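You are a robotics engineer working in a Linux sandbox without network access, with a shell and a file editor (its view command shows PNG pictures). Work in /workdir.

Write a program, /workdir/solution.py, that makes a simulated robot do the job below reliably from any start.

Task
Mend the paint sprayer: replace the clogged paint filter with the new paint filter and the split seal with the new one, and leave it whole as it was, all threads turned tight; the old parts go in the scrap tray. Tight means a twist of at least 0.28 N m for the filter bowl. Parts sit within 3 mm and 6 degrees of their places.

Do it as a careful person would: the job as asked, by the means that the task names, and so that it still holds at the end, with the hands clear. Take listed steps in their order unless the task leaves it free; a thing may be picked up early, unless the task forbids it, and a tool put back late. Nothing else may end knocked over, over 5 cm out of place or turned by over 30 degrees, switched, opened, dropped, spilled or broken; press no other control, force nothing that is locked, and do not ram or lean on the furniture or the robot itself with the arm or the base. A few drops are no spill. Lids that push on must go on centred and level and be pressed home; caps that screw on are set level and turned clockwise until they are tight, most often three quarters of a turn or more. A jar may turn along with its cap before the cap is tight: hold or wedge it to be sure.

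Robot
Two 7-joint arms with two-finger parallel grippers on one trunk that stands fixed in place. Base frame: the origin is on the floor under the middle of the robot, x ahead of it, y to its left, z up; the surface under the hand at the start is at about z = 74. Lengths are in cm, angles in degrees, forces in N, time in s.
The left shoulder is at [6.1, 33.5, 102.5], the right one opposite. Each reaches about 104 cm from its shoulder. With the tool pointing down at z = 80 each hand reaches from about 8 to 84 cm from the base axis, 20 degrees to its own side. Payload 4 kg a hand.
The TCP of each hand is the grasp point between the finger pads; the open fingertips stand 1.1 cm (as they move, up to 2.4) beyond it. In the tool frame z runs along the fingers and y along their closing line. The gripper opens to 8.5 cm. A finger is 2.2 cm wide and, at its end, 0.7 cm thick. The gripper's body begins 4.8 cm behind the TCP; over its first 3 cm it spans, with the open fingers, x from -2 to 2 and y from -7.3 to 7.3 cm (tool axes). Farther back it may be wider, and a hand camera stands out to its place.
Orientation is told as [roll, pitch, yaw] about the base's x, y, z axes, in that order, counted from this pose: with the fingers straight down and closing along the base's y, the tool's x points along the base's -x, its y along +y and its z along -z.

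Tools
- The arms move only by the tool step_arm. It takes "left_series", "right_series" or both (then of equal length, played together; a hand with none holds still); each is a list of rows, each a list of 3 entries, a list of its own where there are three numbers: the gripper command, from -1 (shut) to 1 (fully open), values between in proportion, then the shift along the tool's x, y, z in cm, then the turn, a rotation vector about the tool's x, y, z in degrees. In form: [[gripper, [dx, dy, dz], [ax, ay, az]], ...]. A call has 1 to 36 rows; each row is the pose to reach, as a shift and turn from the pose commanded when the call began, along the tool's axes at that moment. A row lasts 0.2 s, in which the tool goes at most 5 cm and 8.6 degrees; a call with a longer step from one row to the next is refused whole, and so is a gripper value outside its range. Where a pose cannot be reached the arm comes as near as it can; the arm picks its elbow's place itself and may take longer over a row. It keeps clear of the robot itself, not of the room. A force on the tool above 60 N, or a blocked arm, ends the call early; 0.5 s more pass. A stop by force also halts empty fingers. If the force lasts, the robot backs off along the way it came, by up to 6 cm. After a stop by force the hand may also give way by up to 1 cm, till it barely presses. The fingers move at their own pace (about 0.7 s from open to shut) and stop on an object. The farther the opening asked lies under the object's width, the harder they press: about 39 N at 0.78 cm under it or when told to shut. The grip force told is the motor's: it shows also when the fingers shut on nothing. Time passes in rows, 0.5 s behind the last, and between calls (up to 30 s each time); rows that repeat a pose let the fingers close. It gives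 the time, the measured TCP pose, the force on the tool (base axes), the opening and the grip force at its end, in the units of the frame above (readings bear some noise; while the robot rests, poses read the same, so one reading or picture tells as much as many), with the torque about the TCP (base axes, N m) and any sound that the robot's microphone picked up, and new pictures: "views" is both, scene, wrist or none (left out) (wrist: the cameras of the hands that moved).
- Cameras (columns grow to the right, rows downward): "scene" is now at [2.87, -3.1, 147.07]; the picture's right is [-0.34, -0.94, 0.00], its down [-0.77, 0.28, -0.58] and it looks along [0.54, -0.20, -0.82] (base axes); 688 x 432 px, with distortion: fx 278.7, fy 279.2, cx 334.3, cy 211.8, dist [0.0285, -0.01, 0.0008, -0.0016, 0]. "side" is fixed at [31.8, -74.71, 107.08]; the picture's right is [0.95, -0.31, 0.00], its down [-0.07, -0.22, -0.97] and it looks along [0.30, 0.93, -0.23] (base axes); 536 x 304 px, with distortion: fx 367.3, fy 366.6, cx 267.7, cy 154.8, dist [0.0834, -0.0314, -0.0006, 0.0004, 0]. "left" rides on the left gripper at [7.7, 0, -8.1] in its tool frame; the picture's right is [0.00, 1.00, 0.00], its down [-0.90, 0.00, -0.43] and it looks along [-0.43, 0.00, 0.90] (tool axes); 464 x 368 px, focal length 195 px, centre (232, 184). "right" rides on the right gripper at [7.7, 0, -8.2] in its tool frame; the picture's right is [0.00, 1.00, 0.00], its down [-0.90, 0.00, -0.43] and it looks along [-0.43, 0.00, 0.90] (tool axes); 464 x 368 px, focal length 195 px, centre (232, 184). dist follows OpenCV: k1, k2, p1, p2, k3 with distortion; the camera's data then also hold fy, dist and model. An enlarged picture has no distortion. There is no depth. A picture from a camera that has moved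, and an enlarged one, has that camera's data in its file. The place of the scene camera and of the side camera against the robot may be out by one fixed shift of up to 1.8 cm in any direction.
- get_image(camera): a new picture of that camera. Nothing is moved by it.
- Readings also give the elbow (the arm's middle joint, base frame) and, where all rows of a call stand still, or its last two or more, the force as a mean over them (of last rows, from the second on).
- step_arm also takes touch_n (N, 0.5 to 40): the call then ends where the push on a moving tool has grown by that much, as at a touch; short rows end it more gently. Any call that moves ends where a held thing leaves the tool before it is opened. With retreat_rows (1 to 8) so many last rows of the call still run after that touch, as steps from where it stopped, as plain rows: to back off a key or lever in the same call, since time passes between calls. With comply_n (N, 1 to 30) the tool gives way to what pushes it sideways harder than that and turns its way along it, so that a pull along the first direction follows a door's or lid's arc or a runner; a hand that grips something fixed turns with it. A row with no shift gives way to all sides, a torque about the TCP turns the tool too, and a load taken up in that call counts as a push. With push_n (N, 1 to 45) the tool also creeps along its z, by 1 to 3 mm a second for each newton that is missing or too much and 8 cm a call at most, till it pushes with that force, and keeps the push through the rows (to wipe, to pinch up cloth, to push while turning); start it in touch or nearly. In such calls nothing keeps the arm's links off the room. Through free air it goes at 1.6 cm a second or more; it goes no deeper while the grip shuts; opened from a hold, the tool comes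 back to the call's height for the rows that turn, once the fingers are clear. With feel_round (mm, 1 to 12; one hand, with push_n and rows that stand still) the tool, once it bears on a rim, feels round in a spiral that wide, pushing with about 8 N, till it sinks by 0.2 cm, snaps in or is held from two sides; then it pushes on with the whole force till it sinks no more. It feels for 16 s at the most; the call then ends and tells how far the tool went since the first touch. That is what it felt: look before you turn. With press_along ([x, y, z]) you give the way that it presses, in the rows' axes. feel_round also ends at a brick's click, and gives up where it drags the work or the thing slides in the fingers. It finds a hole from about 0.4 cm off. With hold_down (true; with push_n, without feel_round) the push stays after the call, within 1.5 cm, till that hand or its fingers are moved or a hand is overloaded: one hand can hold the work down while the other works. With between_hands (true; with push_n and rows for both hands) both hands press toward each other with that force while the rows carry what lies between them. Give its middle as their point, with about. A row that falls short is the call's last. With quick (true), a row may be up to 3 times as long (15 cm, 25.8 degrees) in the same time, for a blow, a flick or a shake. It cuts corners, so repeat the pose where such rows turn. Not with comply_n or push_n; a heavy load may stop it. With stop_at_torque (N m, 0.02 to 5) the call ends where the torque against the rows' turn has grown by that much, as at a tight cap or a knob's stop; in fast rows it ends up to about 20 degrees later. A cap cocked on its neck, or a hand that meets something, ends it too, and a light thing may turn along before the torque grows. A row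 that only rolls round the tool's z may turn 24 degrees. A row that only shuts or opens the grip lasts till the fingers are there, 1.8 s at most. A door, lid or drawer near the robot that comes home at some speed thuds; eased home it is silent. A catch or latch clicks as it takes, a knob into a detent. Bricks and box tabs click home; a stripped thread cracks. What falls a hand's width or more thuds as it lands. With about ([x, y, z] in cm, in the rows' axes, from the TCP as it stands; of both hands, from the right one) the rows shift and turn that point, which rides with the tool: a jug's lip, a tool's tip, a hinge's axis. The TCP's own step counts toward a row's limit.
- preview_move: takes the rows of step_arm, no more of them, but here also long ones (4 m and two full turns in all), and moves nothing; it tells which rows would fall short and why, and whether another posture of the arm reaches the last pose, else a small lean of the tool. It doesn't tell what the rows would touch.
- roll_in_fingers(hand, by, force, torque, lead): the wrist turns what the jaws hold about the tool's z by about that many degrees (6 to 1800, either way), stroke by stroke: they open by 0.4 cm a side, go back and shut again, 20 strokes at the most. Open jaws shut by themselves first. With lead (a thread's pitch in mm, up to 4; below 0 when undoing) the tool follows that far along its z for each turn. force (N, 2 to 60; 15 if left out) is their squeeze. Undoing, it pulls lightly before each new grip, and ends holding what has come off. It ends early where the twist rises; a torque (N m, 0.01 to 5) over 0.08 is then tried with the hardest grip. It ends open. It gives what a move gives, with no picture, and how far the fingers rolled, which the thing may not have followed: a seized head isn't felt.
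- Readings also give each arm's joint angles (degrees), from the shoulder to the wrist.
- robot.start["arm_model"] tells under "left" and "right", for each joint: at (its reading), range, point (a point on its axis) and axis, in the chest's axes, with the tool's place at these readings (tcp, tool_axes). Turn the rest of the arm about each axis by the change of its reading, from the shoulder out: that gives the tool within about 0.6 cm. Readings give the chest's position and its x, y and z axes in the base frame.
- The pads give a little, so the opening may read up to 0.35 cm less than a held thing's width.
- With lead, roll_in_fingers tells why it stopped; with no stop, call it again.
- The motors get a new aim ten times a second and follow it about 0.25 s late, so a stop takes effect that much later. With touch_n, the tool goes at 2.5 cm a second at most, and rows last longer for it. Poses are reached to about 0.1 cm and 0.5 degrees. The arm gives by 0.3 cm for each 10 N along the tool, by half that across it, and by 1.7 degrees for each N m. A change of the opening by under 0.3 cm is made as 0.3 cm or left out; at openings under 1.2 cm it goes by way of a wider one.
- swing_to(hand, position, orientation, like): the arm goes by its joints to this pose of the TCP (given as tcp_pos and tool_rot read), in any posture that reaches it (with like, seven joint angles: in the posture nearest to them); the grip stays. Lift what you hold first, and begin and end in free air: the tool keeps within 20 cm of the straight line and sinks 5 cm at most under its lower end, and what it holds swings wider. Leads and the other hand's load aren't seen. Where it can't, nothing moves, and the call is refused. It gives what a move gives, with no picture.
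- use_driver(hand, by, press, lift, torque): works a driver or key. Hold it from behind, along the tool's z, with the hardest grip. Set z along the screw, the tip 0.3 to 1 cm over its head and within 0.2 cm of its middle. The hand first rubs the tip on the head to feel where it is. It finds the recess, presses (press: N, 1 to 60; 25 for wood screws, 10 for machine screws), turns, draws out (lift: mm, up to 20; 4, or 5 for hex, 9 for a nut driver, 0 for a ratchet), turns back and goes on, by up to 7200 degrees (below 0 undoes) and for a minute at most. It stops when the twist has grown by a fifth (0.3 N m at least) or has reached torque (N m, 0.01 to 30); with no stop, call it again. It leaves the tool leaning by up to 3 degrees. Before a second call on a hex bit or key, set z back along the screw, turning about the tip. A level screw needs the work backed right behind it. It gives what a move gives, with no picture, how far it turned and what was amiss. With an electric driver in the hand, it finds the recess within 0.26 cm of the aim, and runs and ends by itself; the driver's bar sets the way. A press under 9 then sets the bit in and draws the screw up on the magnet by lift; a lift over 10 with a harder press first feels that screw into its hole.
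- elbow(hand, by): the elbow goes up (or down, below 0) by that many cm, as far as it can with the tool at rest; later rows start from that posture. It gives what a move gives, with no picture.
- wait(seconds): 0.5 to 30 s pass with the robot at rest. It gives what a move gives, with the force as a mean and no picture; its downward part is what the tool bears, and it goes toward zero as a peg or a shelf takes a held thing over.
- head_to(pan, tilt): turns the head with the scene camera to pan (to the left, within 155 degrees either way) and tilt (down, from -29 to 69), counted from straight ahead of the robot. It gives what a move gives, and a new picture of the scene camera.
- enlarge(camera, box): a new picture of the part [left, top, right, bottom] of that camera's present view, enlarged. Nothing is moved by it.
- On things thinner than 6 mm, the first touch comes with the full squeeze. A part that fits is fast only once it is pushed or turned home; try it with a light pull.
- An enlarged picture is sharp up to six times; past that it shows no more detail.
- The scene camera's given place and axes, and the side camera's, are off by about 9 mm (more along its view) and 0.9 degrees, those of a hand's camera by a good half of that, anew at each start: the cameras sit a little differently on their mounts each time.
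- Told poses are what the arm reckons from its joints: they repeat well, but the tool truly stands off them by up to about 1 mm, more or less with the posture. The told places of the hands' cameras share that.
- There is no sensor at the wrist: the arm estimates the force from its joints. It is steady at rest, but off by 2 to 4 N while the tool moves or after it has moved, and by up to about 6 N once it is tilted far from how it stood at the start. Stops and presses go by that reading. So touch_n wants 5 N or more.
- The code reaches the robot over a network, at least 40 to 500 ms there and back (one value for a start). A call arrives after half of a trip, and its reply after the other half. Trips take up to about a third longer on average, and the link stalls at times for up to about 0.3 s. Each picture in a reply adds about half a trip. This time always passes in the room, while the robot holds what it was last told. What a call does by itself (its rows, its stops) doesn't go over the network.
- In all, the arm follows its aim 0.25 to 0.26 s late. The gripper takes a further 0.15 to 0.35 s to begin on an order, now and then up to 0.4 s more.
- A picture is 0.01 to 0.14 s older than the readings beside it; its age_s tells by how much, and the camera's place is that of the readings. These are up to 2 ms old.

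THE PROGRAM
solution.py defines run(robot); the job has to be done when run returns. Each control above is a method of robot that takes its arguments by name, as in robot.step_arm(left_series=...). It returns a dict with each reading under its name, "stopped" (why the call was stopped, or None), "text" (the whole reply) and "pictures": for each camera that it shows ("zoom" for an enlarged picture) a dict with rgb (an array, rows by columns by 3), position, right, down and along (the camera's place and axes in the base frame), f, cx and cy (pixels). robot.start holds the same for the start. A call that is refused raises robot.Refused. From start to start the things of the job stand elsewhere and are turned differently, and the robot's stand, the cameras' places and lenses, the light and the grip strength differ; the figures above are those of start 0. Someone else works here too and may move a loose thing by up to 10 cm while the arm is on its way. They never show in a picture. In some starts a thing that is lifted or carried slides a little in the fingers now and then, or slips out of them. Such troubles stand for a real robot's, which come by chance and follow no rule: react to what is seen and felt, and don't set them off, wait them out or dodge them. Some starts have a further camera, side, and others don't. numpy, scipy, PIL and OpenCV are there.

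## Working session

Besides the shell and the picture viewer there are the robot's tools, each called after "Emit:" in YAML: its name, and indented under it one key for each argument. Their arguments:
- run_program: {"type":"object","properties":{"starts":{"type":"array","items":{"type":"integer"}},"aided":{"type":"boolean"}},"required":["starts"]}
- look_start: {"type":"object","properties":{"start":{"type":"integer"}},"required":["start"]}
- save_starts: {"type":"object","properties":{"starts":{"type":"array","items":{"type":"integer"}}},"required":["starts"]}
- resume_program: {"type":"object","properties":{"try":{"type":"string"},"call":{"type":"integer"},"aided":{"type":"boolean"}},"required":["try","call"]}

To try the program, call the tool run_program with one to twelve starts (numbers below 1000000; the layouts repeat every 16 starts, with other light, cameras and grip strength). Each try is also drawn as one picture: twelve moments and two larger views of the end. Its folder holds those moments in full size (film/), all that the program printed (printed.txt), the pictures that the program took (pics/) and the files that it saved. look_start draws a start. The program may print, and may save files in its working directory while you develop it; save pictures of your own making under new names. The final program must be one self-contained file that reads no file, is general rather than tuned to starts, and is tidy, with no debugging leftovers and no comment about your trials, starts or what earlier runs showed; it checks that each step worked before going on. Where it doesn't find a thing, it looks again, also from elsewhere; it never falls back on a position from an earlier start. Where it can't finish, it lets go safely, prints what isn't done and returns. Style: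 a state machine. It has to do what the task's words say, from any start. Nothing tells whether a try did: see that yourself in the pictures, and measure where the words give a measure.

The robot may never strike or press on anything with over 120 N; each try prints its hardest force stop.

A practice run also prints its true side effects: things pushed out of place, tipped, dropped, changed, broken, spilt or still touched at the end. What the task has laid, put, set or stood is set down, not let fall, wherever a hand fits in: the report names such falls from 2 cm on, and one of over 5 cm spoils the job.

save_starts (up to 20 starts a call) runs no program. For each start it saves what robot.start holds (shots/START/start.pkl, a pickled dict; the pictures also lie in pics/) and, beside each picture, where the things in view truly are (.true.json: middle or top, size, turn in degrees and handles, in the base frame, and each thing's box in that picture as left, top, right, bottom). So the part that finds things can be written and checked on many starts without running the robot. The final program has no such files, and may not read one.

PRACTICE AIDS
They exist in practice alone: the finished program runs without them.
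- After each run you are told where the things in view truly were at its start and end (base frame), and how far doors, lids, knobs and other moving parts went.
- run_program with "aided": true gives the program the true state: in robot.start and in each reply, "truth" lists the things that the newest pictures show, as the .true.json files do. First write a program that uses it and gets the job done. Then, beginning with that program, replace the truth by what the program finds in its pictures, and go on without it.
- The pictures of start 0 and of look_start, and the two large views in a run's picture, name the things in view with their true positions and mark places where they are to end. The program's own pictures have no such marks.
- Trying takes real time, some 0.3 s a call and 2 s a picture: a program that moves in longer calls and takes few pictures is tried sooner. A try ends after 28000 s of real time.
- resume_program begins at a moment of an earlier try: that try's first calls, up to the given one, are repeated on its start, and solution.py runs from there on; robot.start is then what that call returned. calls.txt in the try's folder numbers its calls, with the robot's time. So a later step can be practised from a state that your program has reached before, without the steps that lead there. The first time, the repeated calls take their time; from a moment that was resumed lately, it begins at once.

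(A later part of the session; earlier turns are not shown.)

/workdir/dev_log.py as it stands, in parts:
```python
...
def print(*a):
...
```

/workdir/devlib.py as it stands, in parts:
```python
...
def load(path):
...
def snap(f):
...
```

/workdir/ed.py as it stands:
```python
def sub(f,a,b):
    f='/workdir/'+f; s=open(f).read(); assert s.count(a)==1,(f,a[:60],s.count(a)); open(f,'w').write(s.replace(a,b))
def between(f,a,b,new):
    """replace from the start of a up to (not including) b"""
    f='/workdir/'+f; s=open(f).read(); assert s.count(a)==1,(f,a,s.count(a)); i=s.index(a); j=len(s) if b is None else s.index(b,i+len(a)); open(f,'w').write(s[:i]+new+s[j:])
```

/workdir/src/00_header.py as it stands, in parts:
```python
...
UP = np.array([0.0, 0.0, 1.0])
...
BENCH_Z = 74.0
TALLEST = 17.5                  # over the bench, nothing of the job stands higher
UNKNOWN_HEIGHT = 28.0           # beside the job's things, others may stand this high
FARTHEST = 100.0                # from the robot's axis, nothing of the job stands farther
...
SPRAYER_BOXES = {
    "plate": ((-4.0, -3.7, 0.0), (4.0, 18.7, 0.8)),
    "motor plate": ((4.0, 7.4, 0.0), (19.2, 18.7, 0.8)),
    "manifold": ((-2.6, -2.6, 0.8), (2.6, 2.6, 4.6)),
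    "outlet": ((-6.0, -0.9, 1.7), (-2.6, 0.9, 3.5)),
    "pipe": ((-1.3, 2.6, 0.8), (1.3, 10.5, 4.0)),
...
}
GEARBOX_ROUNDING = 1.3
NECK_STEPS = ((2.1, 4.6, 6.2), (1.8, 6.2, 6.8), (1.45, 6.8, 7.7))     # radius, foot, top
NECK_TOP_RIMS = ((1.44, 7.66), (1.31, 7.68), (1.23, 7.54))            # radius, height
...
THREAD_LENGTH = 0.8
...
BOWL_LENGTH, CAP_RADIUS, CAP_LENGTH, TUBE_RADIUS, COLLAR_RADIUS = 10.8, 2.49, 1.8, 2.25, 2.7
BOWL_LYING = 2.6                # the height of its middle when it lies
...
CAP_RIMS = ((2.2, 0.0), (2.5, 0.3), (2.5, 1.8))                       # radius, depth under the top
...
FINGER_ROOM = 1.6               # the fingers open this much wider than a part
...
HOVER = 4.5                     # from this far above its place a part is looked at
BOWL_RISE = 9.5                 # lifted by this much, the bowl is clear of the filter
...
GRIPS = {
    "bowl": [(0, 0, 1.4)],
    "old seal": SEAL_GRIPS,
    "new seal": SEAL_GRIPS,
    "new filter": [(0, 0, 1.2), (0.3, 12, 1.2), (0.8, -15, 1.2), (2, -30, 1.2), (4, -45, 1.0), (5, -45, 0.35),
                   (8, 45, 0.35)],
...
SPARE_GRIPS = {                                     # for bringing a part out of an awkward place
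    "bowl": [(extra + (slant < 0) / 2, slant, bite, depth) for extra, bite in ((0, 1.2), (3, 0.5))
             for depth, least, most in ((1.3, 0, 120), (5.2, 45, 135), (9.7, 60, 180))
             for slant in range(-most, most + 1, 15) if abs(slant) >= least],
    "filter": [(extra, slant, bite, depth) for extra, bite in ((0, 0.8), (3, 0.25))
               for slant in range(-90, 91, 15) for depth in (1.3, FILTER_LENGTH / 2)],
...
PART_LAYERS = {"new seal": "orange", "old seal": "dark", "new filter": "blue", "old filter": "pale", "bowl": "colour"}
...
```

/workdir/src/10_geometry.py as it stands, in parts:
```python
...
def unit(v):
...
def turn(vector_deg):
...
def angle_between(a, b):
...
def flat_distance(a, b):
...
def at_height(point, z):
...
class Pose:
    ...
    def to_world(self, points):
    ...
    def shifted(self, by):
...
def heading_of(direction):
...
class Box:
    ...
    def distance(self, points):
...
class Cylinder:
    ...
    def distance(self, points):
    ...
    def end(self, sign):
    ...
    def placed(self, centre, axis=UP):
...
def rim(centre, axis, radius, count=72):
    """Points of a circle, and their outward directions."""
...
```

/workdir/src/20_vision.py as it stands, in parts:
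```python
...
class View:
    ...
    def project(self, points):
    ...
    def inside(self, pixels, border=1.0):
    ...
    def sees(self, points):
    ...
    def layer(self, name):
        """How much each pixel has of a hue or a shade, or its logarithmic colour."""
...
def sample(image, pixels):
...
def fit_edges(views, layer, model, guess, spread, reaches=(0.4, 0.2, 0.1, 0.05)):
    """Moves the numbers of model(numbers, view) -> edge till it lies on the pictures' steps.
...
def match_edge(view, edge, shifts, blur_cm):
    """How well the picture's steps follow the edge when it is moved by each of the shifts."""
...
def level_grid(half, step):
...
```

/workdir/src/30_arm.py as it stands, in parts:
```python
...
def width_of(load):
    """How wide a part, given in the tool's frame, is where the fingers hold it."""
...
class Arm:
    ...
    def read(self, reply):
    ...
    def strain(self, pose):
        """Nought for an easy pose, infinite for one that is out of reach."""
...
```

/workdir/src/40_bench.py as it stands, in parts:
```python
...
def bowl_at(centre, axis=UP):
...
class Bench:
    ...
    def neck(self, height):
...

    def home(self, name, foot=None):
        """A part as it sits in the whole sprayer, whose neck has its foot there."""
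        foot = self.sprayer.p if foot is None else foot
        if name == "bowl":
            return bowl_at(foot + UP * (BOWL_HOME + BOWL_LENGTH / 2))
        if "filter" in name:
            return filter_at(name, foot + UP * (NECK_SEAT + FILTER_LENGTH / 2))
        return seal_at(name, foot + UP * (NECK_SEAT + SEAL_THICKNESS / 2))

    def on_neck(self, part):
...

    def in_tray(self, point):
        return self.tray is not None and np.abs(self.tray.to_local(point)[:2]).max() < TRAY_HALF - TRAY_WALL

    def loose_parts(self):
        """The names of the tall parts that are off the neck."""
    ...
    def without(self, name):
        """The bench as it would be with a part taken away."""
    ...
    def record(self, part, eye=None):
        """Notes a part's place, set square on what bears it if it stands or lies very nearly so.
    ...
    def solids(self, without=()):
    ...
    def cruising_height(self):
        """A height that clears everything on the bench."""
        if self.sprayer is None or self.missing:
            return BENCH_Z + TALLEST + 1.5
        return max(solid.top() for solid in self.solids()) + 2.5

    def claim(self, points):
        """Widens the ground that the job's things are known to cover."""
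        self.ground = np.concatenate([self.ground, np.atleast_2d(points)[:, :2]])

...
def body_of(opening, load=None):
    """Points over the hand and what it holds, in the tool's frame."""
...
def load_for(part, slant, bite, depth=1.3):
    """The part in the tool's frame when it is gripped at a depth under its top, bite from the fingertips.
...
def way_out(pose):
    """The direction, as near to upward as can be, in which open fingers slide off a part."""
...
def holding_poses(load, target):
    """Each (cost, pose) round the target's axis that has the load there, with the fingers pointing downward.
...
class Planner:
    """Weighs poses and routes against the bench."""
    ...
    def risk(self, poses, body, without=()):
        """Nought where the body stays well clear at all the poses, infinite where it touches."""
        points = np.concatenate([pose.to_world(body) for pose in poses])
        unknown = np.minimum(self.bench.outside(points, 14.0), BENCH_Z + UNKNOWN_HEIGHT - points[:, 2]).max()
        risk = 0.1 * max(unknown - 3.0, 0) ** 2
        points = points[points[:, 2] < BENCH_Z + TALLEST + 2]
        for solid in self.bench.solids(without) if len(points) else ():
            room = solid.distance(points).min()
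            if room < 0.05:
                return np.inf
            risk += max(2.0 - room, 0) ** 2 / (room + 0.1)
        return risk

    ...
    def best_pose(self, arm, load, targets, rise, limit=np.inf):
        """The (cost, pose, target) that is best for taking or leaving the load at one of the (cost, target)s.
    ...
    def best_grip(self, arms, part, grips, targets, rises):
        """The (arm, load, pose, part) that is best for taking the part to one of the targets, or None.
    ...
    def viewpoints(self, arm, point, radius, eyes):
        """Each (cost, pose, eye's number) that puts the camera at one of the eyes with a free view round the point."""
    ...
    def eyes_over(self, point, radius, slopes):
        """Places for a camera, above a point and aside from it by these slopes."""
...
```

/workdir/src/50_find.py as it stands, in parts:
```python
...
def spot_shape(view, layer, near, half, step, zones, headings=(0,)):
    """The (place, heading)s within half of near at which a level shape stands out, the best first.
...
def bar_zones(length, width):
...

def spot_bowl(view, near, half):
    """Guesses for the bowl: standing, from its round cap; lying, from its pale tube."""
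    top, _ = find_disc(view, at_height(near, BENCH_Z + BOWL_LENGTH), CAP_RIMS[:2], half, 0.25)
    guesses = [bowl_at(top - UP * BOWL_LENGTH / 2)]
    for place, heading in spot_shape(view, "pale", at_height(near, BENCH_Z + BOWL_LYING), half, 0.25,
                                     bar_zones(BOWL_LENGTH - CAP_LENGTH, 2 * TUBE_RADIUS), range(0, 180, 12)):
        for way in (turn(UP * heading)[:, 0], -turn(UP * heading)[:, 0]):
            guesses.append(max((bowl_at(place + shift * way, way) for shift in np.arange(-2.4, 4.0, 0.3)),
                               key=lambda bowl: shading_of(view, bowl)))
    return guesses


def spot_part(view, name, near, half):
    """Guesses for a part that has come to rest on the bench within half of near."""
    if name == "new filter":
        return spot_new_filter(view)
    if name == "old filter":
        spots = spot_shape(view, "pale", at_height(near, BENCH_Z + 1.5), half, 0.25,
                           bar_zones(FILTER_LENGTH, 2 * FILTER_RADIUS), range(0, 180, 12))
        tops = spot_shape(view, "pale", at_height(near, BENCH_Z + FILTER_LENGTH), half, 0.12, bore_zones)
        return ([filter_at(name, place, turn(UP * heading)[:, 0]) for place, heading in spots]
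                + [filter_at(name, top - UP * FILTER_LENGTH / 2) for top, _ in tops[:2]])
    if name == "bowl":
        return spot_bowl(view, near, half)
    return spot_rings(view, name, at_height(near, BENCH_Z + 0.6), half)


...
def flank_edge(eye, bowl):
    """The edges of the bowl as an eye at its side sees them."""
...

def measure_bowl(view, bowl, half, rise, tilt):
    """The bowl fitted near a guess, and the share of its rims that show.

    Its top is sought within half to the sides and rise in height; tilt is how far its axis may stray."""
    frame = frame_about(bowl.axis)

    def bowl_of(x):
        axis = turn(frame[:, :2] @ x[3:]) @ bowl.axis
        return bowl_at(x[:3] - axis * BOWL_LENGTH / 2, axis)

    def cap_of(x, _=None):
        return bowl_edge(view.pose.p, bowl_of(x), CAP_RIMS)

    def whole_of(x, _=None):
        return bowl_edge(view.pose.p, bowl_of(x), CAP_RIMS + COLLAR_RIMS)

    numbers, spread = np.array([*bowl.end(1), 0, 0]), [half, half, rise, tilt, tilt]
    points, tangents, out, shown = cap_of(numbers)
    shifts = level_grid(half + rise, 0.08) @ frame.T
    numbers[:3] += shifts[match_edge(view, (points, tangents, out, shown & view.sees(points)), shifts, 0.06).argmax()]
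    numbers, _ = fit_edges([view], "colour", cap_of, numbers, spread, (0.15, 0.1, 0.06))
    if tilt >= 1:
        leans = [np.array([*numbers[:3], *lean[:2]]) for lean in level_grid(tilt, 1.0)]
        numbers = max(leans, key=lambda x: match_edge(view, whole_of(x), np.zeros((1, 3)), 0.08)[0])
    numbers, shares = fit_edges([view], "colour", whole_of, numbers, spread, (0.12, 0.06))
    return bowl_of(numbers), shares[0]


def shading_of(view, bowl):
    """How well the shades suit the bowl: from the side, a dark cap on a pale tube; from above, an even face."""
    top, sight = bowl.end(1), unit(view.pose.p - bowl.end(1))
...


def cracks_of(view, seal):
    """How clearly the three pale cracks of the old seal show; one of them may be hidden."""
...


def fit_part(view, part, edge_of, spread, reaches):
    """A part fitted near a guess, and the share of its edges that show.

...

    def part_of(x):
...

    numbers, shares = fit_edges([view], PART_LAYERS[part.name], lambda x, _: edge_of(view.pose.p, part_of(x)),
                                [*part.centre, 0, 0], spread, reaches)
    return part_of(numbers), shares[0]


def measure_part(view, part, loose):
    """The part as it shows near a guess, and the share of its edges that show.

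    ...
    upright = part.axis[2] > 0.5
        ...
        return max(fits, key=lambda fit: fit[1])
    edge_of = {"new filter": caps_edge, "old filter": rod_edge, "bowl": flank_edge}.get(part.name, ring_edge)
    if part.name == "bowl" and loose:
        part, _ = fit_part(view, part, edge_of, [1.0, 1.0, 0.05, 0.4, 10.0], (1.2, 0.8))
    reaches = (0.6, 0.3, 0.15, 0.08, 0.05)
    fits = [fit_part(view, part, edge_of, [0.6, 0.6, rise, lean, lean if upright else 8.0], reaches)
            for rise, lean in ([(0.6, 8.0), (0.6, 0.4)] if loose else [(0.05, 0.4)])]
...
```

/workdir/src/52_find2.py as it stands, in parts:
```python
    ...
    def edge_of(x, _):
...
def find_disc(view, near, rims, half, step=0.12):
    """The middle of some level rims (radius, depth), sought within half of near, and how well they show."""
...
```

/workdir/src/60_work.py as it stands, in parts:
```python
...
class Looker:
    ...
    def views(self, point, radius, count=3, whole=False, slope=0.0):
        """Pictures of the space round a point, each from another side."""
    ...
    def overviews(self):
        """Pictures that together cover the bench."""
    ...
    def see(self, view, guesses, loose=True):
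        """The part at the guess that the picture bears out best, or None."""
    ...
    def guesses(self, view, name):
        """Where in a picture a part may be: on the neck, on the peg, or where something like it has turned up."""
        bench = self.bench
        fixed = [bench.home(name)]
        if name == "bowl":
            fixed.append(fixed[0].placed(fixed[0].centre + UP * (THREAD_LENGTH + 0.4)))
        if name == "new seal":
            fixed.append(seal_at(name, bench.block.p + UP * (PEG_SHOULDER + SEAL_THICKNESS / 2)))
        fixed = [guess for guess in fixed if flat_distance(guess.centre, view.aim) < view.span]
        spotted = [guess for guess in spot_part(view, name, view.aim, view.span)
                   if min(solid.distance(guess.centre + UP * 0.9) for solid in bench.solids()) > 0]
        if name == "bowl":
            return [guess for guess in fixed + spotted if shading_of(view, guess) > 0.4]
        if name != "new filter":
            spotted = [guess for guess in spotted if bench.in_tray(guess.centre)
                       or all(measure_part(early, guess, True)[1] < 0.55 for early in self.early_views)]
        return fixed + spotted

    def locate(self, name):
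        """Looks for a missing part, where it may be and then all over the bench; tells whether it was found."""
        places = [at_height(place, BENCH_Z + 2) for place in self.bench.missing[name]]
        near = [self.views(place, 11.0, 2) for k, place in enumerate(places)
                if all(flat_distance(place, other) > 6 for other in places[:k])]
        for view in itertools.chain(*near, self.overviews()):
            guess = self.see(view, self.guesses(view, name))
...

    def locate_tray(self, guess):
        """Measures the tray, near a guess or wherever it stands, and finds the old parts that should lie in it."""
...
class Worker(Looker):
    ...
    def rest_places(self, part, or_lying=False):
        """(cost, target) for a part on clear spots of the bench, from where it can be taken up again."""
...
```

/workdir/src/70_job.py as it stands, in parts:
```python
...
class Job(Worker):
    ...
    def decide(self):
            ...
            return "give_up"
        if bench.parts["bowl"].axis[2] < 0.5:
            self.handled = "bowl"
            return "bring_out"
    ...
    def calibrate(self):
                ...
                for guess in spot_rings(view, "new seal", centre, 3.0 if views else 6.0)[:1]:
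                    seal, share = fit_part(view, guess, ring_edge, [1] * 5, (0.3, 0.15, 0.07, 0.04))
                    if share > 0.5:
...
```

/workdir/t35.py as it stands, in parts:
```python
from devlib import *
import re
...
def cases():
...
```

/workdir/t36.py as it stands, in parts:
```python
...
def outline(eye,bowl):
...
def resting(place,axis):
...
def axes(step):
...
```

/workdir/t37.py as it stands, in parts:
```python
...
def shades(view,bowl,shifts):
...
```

```bash
cd /workdir && cat > t38.py <<'E'
from t37 import *
def search2(view,near,half,blur,step=15,grid=0.5):
    shifts=level_grid(half,grid); found=[]
    for axis in axes(step):
        bowl=resting(near,axis)
        S=shifts[np.abs(unit(view.pose.p-bowl.centre-shifts)@axis)<0.82]
        if not len(S): continue
        sh=shades(view,bowl,S); S,sh=S[sh>0.3],sh[sh>0.3]
        if not len(S): continue
        e=outline(view.pose.p-S.mean(0),bowl)
        sc=match_edge(view,e,S,blur); k=(sc+0.1*np.minimum(sh,1)).argmax()
        found.append((sc[k],e[3].sum(),sh[k],abs(unit(view.pose.p-bowl.centre-S[k])@axis),*(bowl.centre+S[k]),angle_between(axis,UP)))
    return np.array(found)
D=[]
for d,j,vs,c,t in cases():
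    if t==0: continue
    for v in [v for v in vs if v.inside(v.project(c),20) and np.abs(v.aim-c)[:2].max()<v.span][:3]:
        D.append((d,v.r['n'],c,t,{b:search2(v,at_height(v.aim,BENCH_Z),v.span,b) for b in (0.15,0.25,0.4)})); v.layers={}
pickle.dump(D,open('/tmp/D.pkl','wb'))
E
timeout 570 python t38.py; cat > t39.py <<'E'
import pickle,numpy as np
D=pickle.load(open('/tmp/D.pkl','rb'))
for b in (0.15,0.25,0.4):
  for ws in (0,0.1,0.2,0.4):
    for wa in (0,0.05,0.1,0.2):
      R=[]
      for d,n,c,t,F in D:
        F=F[b]; s=F[:,0]+ws*np.minimum(F[:,2],1.2)-wa*F[:,3]; good=(np.linalg.norm(F[:,4:7]-c,axis=1)<1.3)&(abs(F[:,7]-t)<12)
        g=np.flatnonzero(good[np.argsort(-s)]); R.append(g[0] if len(g) else 99)
      R=np.array(R); print(b,ws,wa,(R==0).sum(),(R<3).sum(),(R<8).sum(),len(R))
E
python t39.py
```

```text
0.15 0 0 16 29 32 38
0.15 0 0.05 12 23 32 38
0.15 0 0.1 12 21 32 38
0.15 0 0.2 10 15 28 38
0.15 0.1 0 11 26 32 38
0.15 0.1 0.05 11 24 32 38
0.15 0.1 0.1 8 21 30 38
0.15 0.1 0.2 9 16 29 38
0.15 0.2 0 13 22 29 38
0.15 0.2 0.05 10 23 30 38
0.15 0.2 0.1 6 22 30 38
0.15 0.2 0.2 8 18 30 38
0.15 0.4 0 11 21 27 38
0.15 0.4 0.05 8 21 27 38
0.15 0.4 0.1 8 23 29 38
0.15 0.4 0.2 7 20 29 38
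0.25 0 0 12 23 29 38
0.25 0 0.05 8 23 30 38
0.25 0 0.1 8 20 29 38
0.25 0 0.2 8 16 27 38
0.25 0.1 0 9 24 28 38
0.25 0.1 0.05 7 22 31 38
0.25 0.1 0.1 8 20 30 38
0.25 0.1 0.2 9 17 29 38
0.25 0.2 0 7 19 28 38
0.25 0.2 0.05 8 21 30 38
0.25 0.2 0.1 9 20 30 38
0.25 0.2 0.2 9 18 30 38
0.25 0.4 0 7 18 27 38
0.25 0.4 0.05 7 17 28 38
0.25 0.4 0.1 7 18 30 38
0.25 0.4 0.2 9 15 29 38
0.4 0 0 6 16 24 38
0.4 0 0.05 7 14 27 38
0.4 0 0.1 7 13 25 38
0.4 0 0.2 8 12 21 38
0.4 0.1 0 6 18 28 38
0.4 0.1 0.05 8 14 28 38
0.4 0.1 0.1 7 13 28 38
0.4 0.1 0.2 8 13 26 38
0.4 0.2 0 7 18 26 38
0.4 0.2 0.05 9 18 27 38
0.4 0.2 0.1 8 18 28 38
0.4 0.2 0.2 8 15 25 38
0.4 0.4 0 8 19 25 38
0.4 0.4 0.05 12 19 25 38
0.4 0.4 0.1 9 18 27 38
0.4 0.4 0.2 9 14 26 38
```

```bash
cd /workdir && cp -r src src_bak_052 && cat > /tmp/e1.py <<'E'
import sys; sys.path.insert(0,'/workdir')
from ed import *
sub('src/00_header.py','''TALLEST = 17.5                  # over the bench, nothing of the job stands higher
''','''TALLEST = 17.5                  # over the bench, nothing of the job stands higher in its place
''')
sub('src/00_header.py','''GEARBOX_ROUNDING = 1.3
''','''GEARBOX_ROUNDING, GEARBOX_TOP = 1.3, 12.3
''')
between('src/40_bench.py','''        if self.sprayer is None or self.missing:
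            return BENCH_Z + TALLEST + 1.5''','''    def claim(''','''        unseen = TALLEST if self.sprayer is None or self.missing else 0.0
        if "bowl" in self.missing:
            unseen = GEARBOX_TOP + BOWL_LENGTH
        return max(max(solid.top() for solid in self.solids()) + 2.5, BENCH_Z + unseen + 1.5)

''')
sub('src/40_bench.py','''        points = points[points[:, 2] < BENCH_Z + TALLEST + 2]
        for solid in self.bench.solids(without) if len(points) else ():
''','''        solids = self.bench.solids(without)
        points = points[points[:, 2] < max(solid.top() for solid in solids) + 2]
        for solid in solids if len(points) else ():
''')
sub('src/40_bench.py','''    def in_tray(self, point):''','''    def askew(self, part):
        """Whether a part leans on something, so that it neither stands nor lies."""
        return 0.01 < abs(part.axis[2]) < 0.999 and not self.on_neck(part)

    def in_tray(self, point):''')
between('src/50_find.py','def spot_bowl(view, near, half):','def spot_part(','''def spot_standing_bowl(view, near, half):
    """A guess for the bowl standing on the level of near, from its round cap."""
    top, _ = find_disc(view, near + UP * BOWL_LENGTH, CAP_RIMS[:2], half, 0.25)
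    return bowl_at(top - UP * BOWL_LENGTH / 2)


def spot_lying_bowl(view, near, half):
    """Guesses for the bowl lying on the bench, from its pale tube."""
    spots = spot_shape(view, "pale", at_height(near, BENCH_Z + BOWL_LYING), half, 0.25,
                       bar_zones(BOWL_LENGTH - CAP_LENGTH, 2 * TUBE_RADIUS), range(0, 180, 12))
    return [max((bowl_at(place + shift * way, way) for shift in np.arange(-2.4, 4.0, 0.3)),
                key=lambda bowl: shading_of(view, bowl))
            for place, heading in spots for way in (turn(UP * heading)[:, 0], -turn(UP * heading)[:, 0])]


def spot_leaning_bowl(view, near, half):
    """Guesses for the bowl with one end on the bench, from its outline at each lean."""
    grid, found = level_grid(half, 0.5), []
    for lean in np.radians(np.arange(15, 180, 15)):
        height = BENCH_Z + BOWL_LYING * np.sin(lean) + BOWL_LENGTH / 2 * abs(np.cos(lean))
        for out in rim(np.zeros(3), UP, 1.0, int(24 * np.sin(lean)))[1]:
            bowl = bowl_at(at_height(near, height), out * np.sin(lean) + UP * np.cos(lean))
            shifts = grid[(np.abs(unit(view.pose.p - bowl.centre - grid) @ bowl.axis) < 0.82)
                          & (cap_contrast(view, bowl, (0.9,), (3.4, 4.5, 5.6, 6.7), grid) > 0.3)]
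            if len(shifts):
                scores = match_edge(view, flank_edge(view.pose.p - shifts.mean(0), bowl), shifts, 0.15)
                found.append((scores.max(), bowl.placed(bowl.centre + shifts[scores.argmax()], bowl.axis)))
    return [fit_part([view], bowl, flank_edge, [1.0, 1.0, 0.3, 10.0, 10.0], (0.9, 0.6))[0]
            for _, bowl in sorted(found, key=lambda entry: -entry[0])[:10]]


''')
sub('src/50_find.py','''        return spot_bowl(view, near, half)
''','''        return [spot_standing_bowl(view, at_height(near, BENCH_Z), half)] + spot_lying_bowl(view, near, half)
''')
between('src/50_find.py','def shading_of(view, bowl):','def cracks_of(','''def cap_contrast(view, bowl, cap_depths, tube_depths, shifts):
    """From the side, how much darker the cap is than the tube, with the bowl moved by each of the shifts."""
    top, out = bowl.end(1), rim(bowl.centre, bowl.axis, 1.0, 36)[1]
    out = out[np.argsort(out @ (top - view.pose.p))[:9]]
    cap, tube = (sample(view.layer("dark"),
                        view.project(shifts[:, None, None] + [top - depth * bowl.axis + radius * out for depth in depths]))
                 for radius, depths in ((CAP_RADIUS, cap_depths), (TUBE_RADIUS, tube_depths)))
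    return 1.5 * np.median(cap.min(1) - tube.max(1) - tube.std(1), axis=1)


def shading_of(view, bowl):
    """How well the shades suit the bowl: from the side, a dark cap on a pale tube; from above, an even face."""
    if angle_between(view.pose.p - bowl.end(1), bowl.axis) >= 50:
        return cap_contrast(view, bowl, (0.6, 1.0, 1.4), np.arange(2.5, 7.1, 0.5), np.zeros((1, 3)))[0]
    face = np.concatenate([rim(bowl.end(1), bowl.axis, radius, 16)[0] for radius in (0.6, 1.2, 1.8)])
    pixels = view.project(face[view.sees(face)])
    return 1 - 2 * np.ptp(np.percentile(sample(view.layer("dark"), pixels), (10, 90))) if len(pixels) else 0


''')
sub('src/50_find.py','def fit_part(view, part, edge_of, spread, reaches):','def fit_part(views, part, edge_of, spread, reaches):')
sub('src/50_find.py','''fit_edges([view], PART_LAYERS[part.name], lambda x, _: edge_of(view.pose.p, part_of(x)),
                                [*part.centre, 0, 0], spread, reaches)
    return part_of(numbers), shares[0]''','''fit_edges(views, PART_LAYERS[part.name], lambda x, view: edge_of(view.pose.p, part_of(x)),
                                [*part.centre, 0, 0], spread, reaches)
    return part_of(numbers), shares.mean()''')
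sub('src/50_find.py','part, _ = fit_part(view, part, edge_of','part, _ = fit_part([view], part, edge_of')
sub('src/50_find.py','fits = [fit_part(view, part, edge_of','fits = [fit_part([view], part, edge_of')
sub('src/50_find.py','''    edge_of = {"new filter": caps_edge, "old filter": rod_edge, "bowl": flank_edge}.get(part.name, ring_edge)
''','''    edge_of = outline_for(part)
''')
sub('src/50_find.py','''def measure_bowl(view,''','''def outline_for(part):
    return {"new filter": caps_edge, "old filter": rod_edge, "bowl": flank_edge}.get(part.name, ring_edge)


def measure_bowl(view,''')
sub('src/70_job.py','fit_part(view, guess,','fit_part([view], guess,')
E
python /tmp/e1.py && cat > t40.py <<'E'
from t35 import *
for d,j,vs,c,t in cases():
    if t not in (62,132,0): continue
    for v in vs:
        t0=time.time(); G=spot_leaning_bowl(v,v.aim,v.span); G=[g for g in G if shading_of(v,g)>0.4 and min(s.distance(g.centre+UP*.9) for s in j.bench.solids())>0]
        R=sorted([measure_part(v,g,True) for g in G],key=lambda r:-r[1])
        print(d[5:],v.r['n'],round(v.focal[0]),t,bool(v.inside(v.project(c),20)),len(G),'best',*([round(R[0][1],2),round(shading_of(v,R[0][0]),2),R[0][0].centre-c,round(angle_between(R[0][0].axis,UP))] if R else []),round(time.time()-t0,1),flush=True); v.layers={}
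E
timeout 570 python t40.py
```

```text
049_start11 77 466 62 True 9 best 0.83 1.09 [-0.04 -0.07 -0.17] 60 5.3
049_start11 79 570 62 True 1 best 0.72 0.91 [-0.03 -0.1   0.  ] 62 3.6
049_start11 81 195 62 True 7 best 0.8 0.78 [-0.02 -0.26  0.26] 62 8.8
049_start11 83 772 62 True 7 best 0.77 0.82 [-0.02 -0.15  0.09] 60 4.5
049_start11 85 647 62 True 0 best 2.2
049_start11 87 195 62 True 4 best 0.69 0.56 [-0.07 -0.16 -0.08] 62 9.7
049_start11 89 195 62 True 4 best 0.74 0.62 [ 1.58 -0.01 -0.37] 112 9.1
049_start11 91 599 62 True 7 best 0.77 0.9 [-0.01 -0.1   0.01] 60 4.8
049_start11 93 711 62 True 0 best 2.7
049_start11 95 195 62 True 6 best 0.72 -0.24 [-6.67 28.01 -0.37] 119 8.2
049_start11 97 704 62 False 0 best 2.3
049_start11 99 789 62 False 0 best 2.4
049_start11 102 195 62 True 1 best 0.61 0.57 [  4.45 -18.59   0.91] 128 6.7
049_start11 104 653 62 False 7 best 0.43 0.79 [ 26.13 -22.83  -0.52] 107 4.6
049_start11 106 816 62 False 3 best 0.37 0.76 [ 25.45 -21.39   0.9 ] 116 3.2
049_start11 108 195 62 True 3 best 0.59 0.56 [-2.04 -1.16  0.73] 42 7.2
049_start11 110 807 62 True 2 best 0.44 0.89 [ 0.71  0.   -0.31] 67 4.4
049_start11 112 772 62 True 8 best 0.77 0.67 [-0.1  -0.17  0.08] 60 5.1
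049_start11 115 195 62 True 6 best 0.68 0 [-7.82 56.95  1.53] 28 8.1
049_start11 117 845 62 False 0 best 2.1
049_start11 120 781 62 False 0 best 1.8
049_start8 80 460 132 False 0 best 2.0
049_start8 82 566 132 False 0 best 2.0
049_start8 84 195 132 True 5 best 0.85 0.66 [ 0.28  0.1  -0.08] 128 6.8
049_start8 86 711 132 True 5 best 0.81 1.26 [ 0.29 -0.03 -0.29] 133 3.3
049_start8 88 807 132 True 6 best 0.76 1.01 [ 0.05  0.07 -0.06] 134 4.3
049_start8 90 195 132 False 1 best 0.52 -0.21 [-33.2   26.14   0.2 ] 135 6.0
049_start8 92 636 132 False 1 best 0.25 0.62 [-25.16 -19.95   0.87] 42 2.9
049_start8 94 835 132 False 5 best 0.44 0.51 [-19.99 -15.85   0.14] 63 4.0
049_start8 96 195 132 True 6 best 0.81 0.89 [ 0.26 -0.01 -0.05] 131 7.3
049_start8 98 772 132 True 9 best 0.88 1.22 [ 0.27  0.   -0.36] 132 4.2
049_start8 100 789 132 True 6 best 0.85 1.0 [ 0.08  0.   -0.13] 133 3.4
049_start8 102 195 132 False 4 best 0.67 0.47 [-32.46  27.43  -0.02] 131 6.6
049_start8 104 741 132 False 0 best 1.9
049_start8 107 741 132 False 0 best 1.8
049_start8 111 195 132 True 1 best 0.69 0.18 [-28.2   -2.64   0.7 ] 165 5.8
049_start8 113 195 132 False 2 best 0.4 0.44 [-38.   -25.1   -2.78] 81 6.1
049_start8 116 195 132 False 4 best 0.67 0.49 [-31.42  28.28   0.66] 127 7.2
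049_start8 118 789 132 False 0 best 2.4
049_start8 121 741 132 False 1 best 0.43 0.08 [-33.8   30.04  -1.17] 111 2.3
049_start9 78 489 0 False 0 best 2.0
049_start9 80 570 0 False 0 best 2.1
049_start9 82 195 0 True 2 best 0.61 0.54 [ -4.3   13.93 -12.19] 122 6.9
049_start9 84 195 0 False 1 best 0.68 0.48 [-11.33 -26.89 -13.81] 99 6.5
049_start9 86 195 0 False 1 best 0.66 0.77 [-19.04 -53.32 -14.04] 75 6.0
049_start9 88 195 0 True 5 best 0.64 0.41 [  4.83 -20.14 -12.19] 128 6.9
049_start9 90 609 0 False 0 best 2.0
049_start9 92 845 0 False 0 best 2.0
049_start9 95 195 0 False 0 best 5.3
049_start9 97 195 0 False 2 best 0.48 0.43 [-11.25 -50.72 -12.52] 132 6.9
049_start9 100 195 0 False 6 best 0.7 0.52 [ -5.33  23.   -11.72] 149 7.2
049_start9 102 798 0 False 0 best 2.1
049_start9 104 789 0 False 0 best 2.0
050_start9 113 492 0 False 0 best 1.9
050_start9 115 584 0 True 0 best 2.0
050_start9 117 195 0 True 3 best 0.62 0.54 [ -1.69   4.49 -12.33] 40 7.5
050_start9 119 195 0 False 3 best 0.74 0.43 [-10.69 -27.34 -14.41] 93 6.7
050_start9 121 195 0 False 1 best 0.4 -0.38 [-19.34 -54.09 -13.98] 75 6.1
050_start9 123 195 0 True 4 best 0.63 0.49 [  5.33 -20.4  -12.14] 129 6.5
050_start9 126 195 0 False 0 best 5.5
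050_start9 128 195 0 False 0 best 5.7
050_start9 131 195 0 True 5 best 0.68 0.49 [ -4.84  22.79 -11.88] 149 7.2
050_start9 133 798 0 False 1 best 0.25 0.27 [ -0.78  21.67 -11.52] 151 2.4
050_start9 135 798 0 False 0 best 2.0
```

```bash
cd /workdir && cat > /tmp/e2.py <<'E'
import sys; sys.path.insert(0,'/workdir')
from ed import *
sub('src/50_find.py','''        return [spot_standing_bowl(view, at_height(near, BENCH_Z), half)] + spot_lying_bowl(view, near, half)
''','''        return [spot_standing_bowl(view, at_height(near, BENCH_Z), half),
                *spot_lying_bowl(view, near, half), *spot_leaning_bowl(view, near, half)]
''')
sub('src/40_bench.py','''    def home(self, name, foot=None):''','''    def gearbox_top(self):
        return at_height(self.sprayer.to_world(np.mean(SPRAYER_BOXES["gearbox"], axis=0)), BENCH_Z + GEARBOX_TOP)

    def home(self, name, foot=None):''')
sub('src/60_work.py','''            fixed.append(fixed[0].placed(fixed[0].centre + UP * (THREAD_LENGTH + 0.4)))
''','''            fixed += [fixed[0].placed(fixed[0].centre + UP * (THREAD_LENGTH + 0.4)),
                      spot_standing_bowl(view, bench.gearbox_top(), 5.0)]
''')
between('src/60_work.py','''        places = [at_height(place, BENCH_Z + 2) for''','''    def locate_tray(''','''        bench = self.bench
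        places = [at_height(place, BENCH_Z + 2) for place in bench.missing[name]]
        near = [self.views(place, 11.0, 2) for k, place in enumerate(places)
                if all(flat_distance(place, other) > 6 for other in places[:k])]
        if name == "bowl":
            near.append(self.views(bench.gearbox_top() + UP * BOWL_LENGTH / 2, 9.0, 1))
        for view in itertools.chain(*near, self.overviews()):
            guess = self.see(view, self.guesses(view, name))
            for close in () if guess is None else self.close_views(guess, 2):
                part = self.see(close, [guess] + self.guesses(close, name))
                if part is not None and (name != "bowl" or shading_of(close, part) > 0.5):
                    bench.record(part, close.pose.p)
                    if bench.askew(bench.parts[name]):
                        bench.record(fit_part(list(self.close_views(part, 3)), part, outline_for(part),
                                              [0.6, 0.6, 0.6, 10.0, 10.0], (0.4, 0.2, 0.1, 0.05))[0])
                    return True
        return False

    def close_views(self, part, count):
        return self.views(part.centre, part.length / 2 + 3.0, count, slope=0.45)

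''')
sub('src/70_job.py','''        if bench.parts["bowl"].axis[2] < 0.5:
''','''        if bench.parts["bowl"].axis[2] < 0.99 and not bench.on_neck(bench.parts["bowl"]):
''')
E
python /tmp/e2.py && cat > t41.py <<'E'
from t35 import *
for d,j,vs,c,t in cases():
    if t not in (62,132): continue
    V=[v for v in vs if v.focal[0]>590 and v.inside(v.project(c),20) and flat_distance(v.aim,c)<3]
    v=vs[0] if t==62 else V[0]
    p=max([measure_part(v,g,True) for g in spot_leaning_bowl(v,v.aim,v.span)],key=lambda r:r[1])[0]
    for W in itertools.combinations(V,3):
        q,s=fit_part(list(W),p,flank_edge,[.6,.6,.6,10,10],(.4,.2,.1,.05)); print(d,[w.r['n'] for w in W],q.centre-c,round(angle_between(q.axis,UP)),round(heading_of(q.axis)),round(s,2))
    j.bench.record(q)
    exec(open('t30.py').read().split("j=snap(")[0].replace('from devlib import *',''))
    T=j.rest_places(q,True); g=j.planner.best_grip(j.arms,q,SPARE_GRIPS['bowl'],T,(HOVER,HOVER)); print(g and (F(g),round(g[1].end(1)@g[1].axis,1),j.planner.best_pose(g[0],g[1],T,HOVER)[2].axis))
E
cat t30.py | head -30; timeout 570 python t41.py
```

```text
exec(open('devlib.py').read())
def F(g): return None if g is None else (g[0].side,'slant',round(np.degrees(np.arctan2(g[1].axis[0],-g[1].axis[2]))),np.round(g[1].centre,2).tolist(),np.round(split_attitude(g[2].R)[0]).tolist(),round(split_attitude(g[2].R)[1]))
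def fake_places(job):
    b=job.bench; out=[]
    for x in np.arange(48,74,4.):
        for y in np.arange(-30,40,4.):
            p=np.array([x,y,74.]); room=min(min(s.distance(p+UP*h) for h in (.5,5)) for s in b.solids(['bench']))
            if room>4.5 and b.outside(p)<10: out.append((0.05*np.linalg.norm(p-b.sprayer.p)+max(6-room,0)+0.2*max(22-(x-b.front),0),p))
    return sorted(out,key=lambda e:e[0])[:10]
Job.free_places=fake_places
j=snap(glob.glob('runs/031_start145/snap*put_on*')[0]); b=j.bench
print(b.sprayer.p,b.parts['bowl'].centre,b.front)
b.parts['bowl']=bowl_at([76.6,2.5,79.4]); t0=time.time()
print(F(j.planner.best_grip(j.arms,b.parts['bowl'],GRIPS['bowl'],[(0,b.home('bowl',b.neck(.8)))],(HOVER,BOWL_RISE))),time.time()-t0)
T=j.rest_places(b.parts['bowl'],True); print(len(T),time.time()-t0)
g=j.planner.best_grip(j.arms,b.parts['bowl'],SPARE_GRIPS['bowl'],T,(HOVER,HOVER)); print(F(g),time.time()-t0)
if g: c,pose,t=j.planner.best_pose(g[0],g[1],T,HOVER); print(c,t.centre,t.axis)
j=snap(glob.glob('runs/031_start137/snap*fit_filter*')[0]); b=j.bench
print(b.sprayer.p,b.block.p,b.block.R[:,0],b.parts['bowl'].centre,b.parts['new filter'].centre)
b.parts['bowl']=bowl_at([69.3,4.9,79.4])
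b.parts['new filter']=filter_at('new filter',at_height(b.block.to_world([3.4,0,0]),76.4),b.block.R[:,1]); t0=time.time()
task=j.arms,b.parts['new filter'],GRIPS['new filter'],[(0,b.home('new filter'))],(HOVER,HOVER)
print(F(j.planner.best_grip(*task)),F(Planner(b.without('bowl')).best_grip(*task)),time.time()-t0)
T=j.rest_places(b.parts['new filter'],True); print(len(T),time.time()-t0)
g=j.planner.best_grip(j.arms,b.parts['new filter'],SPARE_GRIPS['filter'],T,(HOVER,HOVER)); print(F(g),time.time()-t0)
if g: c,pose,t=j.planner.best_pose(g[0],g[1],T,HOVER); print(c,t.centre,t.axis)
runs/049_start11 [83, 85, 91] [-0.02 -0.1  -0.03] 60 -172 0.73
runs/049_start11 [83, 85, 93] [-0.04 -0.11 -0.01] 61 -173 0.71
runs/049_start11 [83, 85, 110] [-0.04 -0.1  -0.01] 61 -173 0.72
runs/049_start11 [83, 85, 112] [-0.05 -0.12 -0.03] 61 -172 0.7
runs/049_start11 [83, 91, 93] [-0.02 -0.12  0.01] 60 -172 0.72
runs/049_start11 [83, 91, 110] [-0.01 -0.11 -0.04] 61 -172 0.7
runs/049_start11 [83, 91, 112] [-0.03 -0.12  0.  ] 60 -172 0.73
runs/049_start11 [83, 93, 110] [-0.05 -0.13  0.02] 62 -173 0.69
runs/049_start11 [83, 93, 112] [-0.06 -0.14  0.02] 61 -172 0.73
runs/049_start11 [83, 110, 112] [-0.05 -0.13 -0.01] 61 -172 0.7
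runs/049_start11 [85, 91, 93] [ 0.01 -0.09 -0.05] 61 -173 0.65
runs/049_start11 [85, 91, 110] [-0.02 -0.09 -0.02] 61 -173 0.71
runs/049_start11 [85, 91, 112] [-0.02 -0.09 -0.06] 61 -173 0.69
runs/049_start11 [85, 93, 110] [-0.13 -0.11  0.14] 61 -173 0.68
runs/049_start11 [85, 93, 112] [-0.05 -0.12 -0.03] 61 -173 0.67
runs/049_start11 [85, 110, 112] [-0.03 -0.11 -0.04] 61 -173 0.66
runs/049_start11 [91, 93, 110] [-0.04 -0.12  0.05] 61 -173 0.64
runs/049_start11 [91, 93, 112] [-0.06 -0.13  0.02] 61 -172 0.7
runs/049_start11 [91, 110, 112] [-0.05 -0.12 -0.02] 61 -173 0.69
runs/049_start11 [93, 110, 112] [-0.05 -0.14 -0.  ] 61 -173 0.68Traceback (most recent call last):
  File "/workdir/t41.py", line 11, in <module>
    T=j.rest_places(q,True); g=j.planner.best_grip(j.arms,q,SPARE_GRIPS['bowl'],T,(HOVER,HOVER)); print(g and (F(g),round(g[1].end(1)@g[1].axis,1),j.planner.best_pose(g[0],g[1],T,HOVER)[2].axis))
  File "/workdir/src/60_work.py", line 259, in rest_places
    places = self.free_places()
  File "/workdir/src/60_work.py", line 136, in free_places
    for view in self.views(centre, 15.0, 1, whole=True):
                ~~~~~~~~~~^^^^^^^^^^^^^^^^^^^^^^^^^^^^^
  File "/workdir/src/60_work.py", line 40, in views
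    self.travel(arm, pose)
    ~~~~~~~~~~~^^^^^^^^^^^
  File "/workdir/src/60_work.py", line 23, in travel
    arm.go(self.planner.route(arm, goal))
    ~~~~~~^^^^^^^^^^^^^^^^^^^^^^^^^^^^^^^
  File "/workdir/src/30_arm.py", line 152, in go
    stop = self.follow(poses, **options)
  File "/workdir/src/30_arm.py", line 143, in follow
    reply = self.read(self.robot.step_arm(**{self.side + "_series": rows + rows[-1:] * hold},
                      ^^^^^^^^^^^^^^^^^^^
AttributeError: 'NoneType' object has no attribute 'step_arm'
```

```bash
cd /workdir && python - <<'E'
s=open('devlib.py').read()
t=open('t30.py').read().split("j=snap(")[0].split('\n',1)[1]
open('devplan.py','w').write('from devlib import *\n'+t+'''
def first(d,state,k=0):
    return sorted(glob.glob(f'runs/{d}/snap*_{state}.pkl'),key=lambda f:int(f.split('snap_')[1].split('_')[0]))[k]
def why(j,name,grips):
    b=j.bench; p=b.parts[name]; print(name,p.centre,p.axis,{k:v.centre.round(1).tolist() for k,v in b.parts.items()},'tray',b.tray.p)
    for c,*g in grips:
        res=[]
        for arm in j.arms:
          for e in ([p,p.placed(p.centre,-p.axis)] if 'filter' in name and p.axis[2]<.5 else [p]):
            load=load_for(p,*g); w=width_of(load)
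            ok=[q for _,q in holding_poses(load,e) if arm.strain(q)+arm.strain(q.shifted(UP*HOVER))<np.inf]
            hand=np.concatenate([body_of(w),body_of(w+FINGER_ROOM)])
            for q in ok:
                pts=np.concatenate([q.to_world(hand),q.shifted(way_out(q)*2).to_world(hand)])
                res.append(min((round(float(so.distance(pts).min()),2),so.name,arm.side) for so in b.solids([name])))
        if res: print('  ',g,len(res),sorted(res)[::-1][:3])
def judge(j,p):
    b=j.bench; b.parts[p.name]=p; t0=time.time()
    T=j.rest_places(p,True); task=j.arms,p,SPARE_GRIPS[p.name.split()[-1]],T,(HOVER,HOVER)
    g=j.planner.best_grip(*task)
    if g:
        cost,pose,t=j.planner.best_pose(g[0],g[1],T,HOVER)
        return F(g),'depth',round(g[1].end(1)@g[1].axis,1),'stand' if t.axis[2]>.5 else 'lay',t.centre,'risk',round(j.planner.risk([g[2]],body_of(width_of(g[1])+FINGER_ROOM),[p.name])),round(time.time()-t0)
    return 'NONE',[o for o in b.loose_parts() if o!=p.name and Planner(b.without(o)).best_grip(*task)],round(time.time()-t0)
def ax(tilt,hd): return turn(UP*hd)@turn([0,tilt,0])@UP
''')
E
cat > t42.py <<'E'
from devplan import *
for d,c,a in (('049_start11',[62.7,15.1,78.9],ax(61,-172)),('049_start8',[88.1,10.7,79.3],ax(132,180)),('049_start9',[61.9,15.9,91.9],UP),('050_start8',[68.6,9.6,80],ax(32,90))):
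    j=snap(first(d,'take_off_bowl')); r=judge(j,bowl_at(c,a)); print(d,j.bench.sprayer.p,*r)
    if r[0]=='NONE': why(j,'bowl',SPARE_GRIPS['bowl'])
    if d.endswith('9'): print(F(j.planner.best_grip(j.arms,j.bench.parts['bowl'],GRIPS['bowl'],[(0,j.bench.home('bowl',j.bench.neck(.8)))],(HOVER,BOWL_RISE))), len(j.planner.viewpoints(j.arms[0],j.bench.gearbox_top()+UP*5.4,9.,j.planner.eyes_over(j.bench.gearbox_top()+UP*5.4,9.,(0,.3,.55)))))
for f in sorted(glob.glob('runs/049_start1/snap*bring_out*'),key=lambda f:int(f.split('snap_')[1].split('_')[0])): print(f,snap(f).handled)
E
timeout 570 python t42.py
```

```text
049_start11 [59.04  9.89 74.  ] ('right', 'slant', 15, [-1.06, 0.0, 5.59], [-9.0, -57.0, 0.0], 75) depth -0.3 stand [ 64.  -14.   79.4] risk 18 3
049_start8 [59.05  5.09 74.  ] ('left', 'slant', 105, [-3.96, 0.0, 0.57], [15.0, -26.0, 0.0], 7) depth 1.7 lay [72.   6.  76.6] risk 5 5
049_start9 [59.02  5.11 74.  ] ('right', 'slant', 45, [-2.9, 0.0, 3.83], [43.0, -12.0, 0.0], -105) depth 0.6 stand [68.   6.  79.4] risk 0 6
('left', 'slant', 0, [0.0, 0.0, 4.83], [0.0, 0.0, 0.0], 45) 24
050_start8 [59.08  5.11 74.  ] ('left', 'slant', 45, [-0.14, 0.0, 1.07], [13.0, -0.0, 0.0], -90) depth 4.5 stand [ 68.  -18.   79.4] risk 0 6
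runs/049_start1/snap_116_bring_out.pkl bowl
runs/049_start1/snap_145_bring_out.pkl bowl
runs/049_start1/snap_299_bring_out.pkl new seal
runs/049_start1/snap_319_bring_out.pkl new seal
runs/049_start1/snap_338_bring_out.pkl new seal
runs/049_start1/snap_359_bring_out.pkl new seal
```

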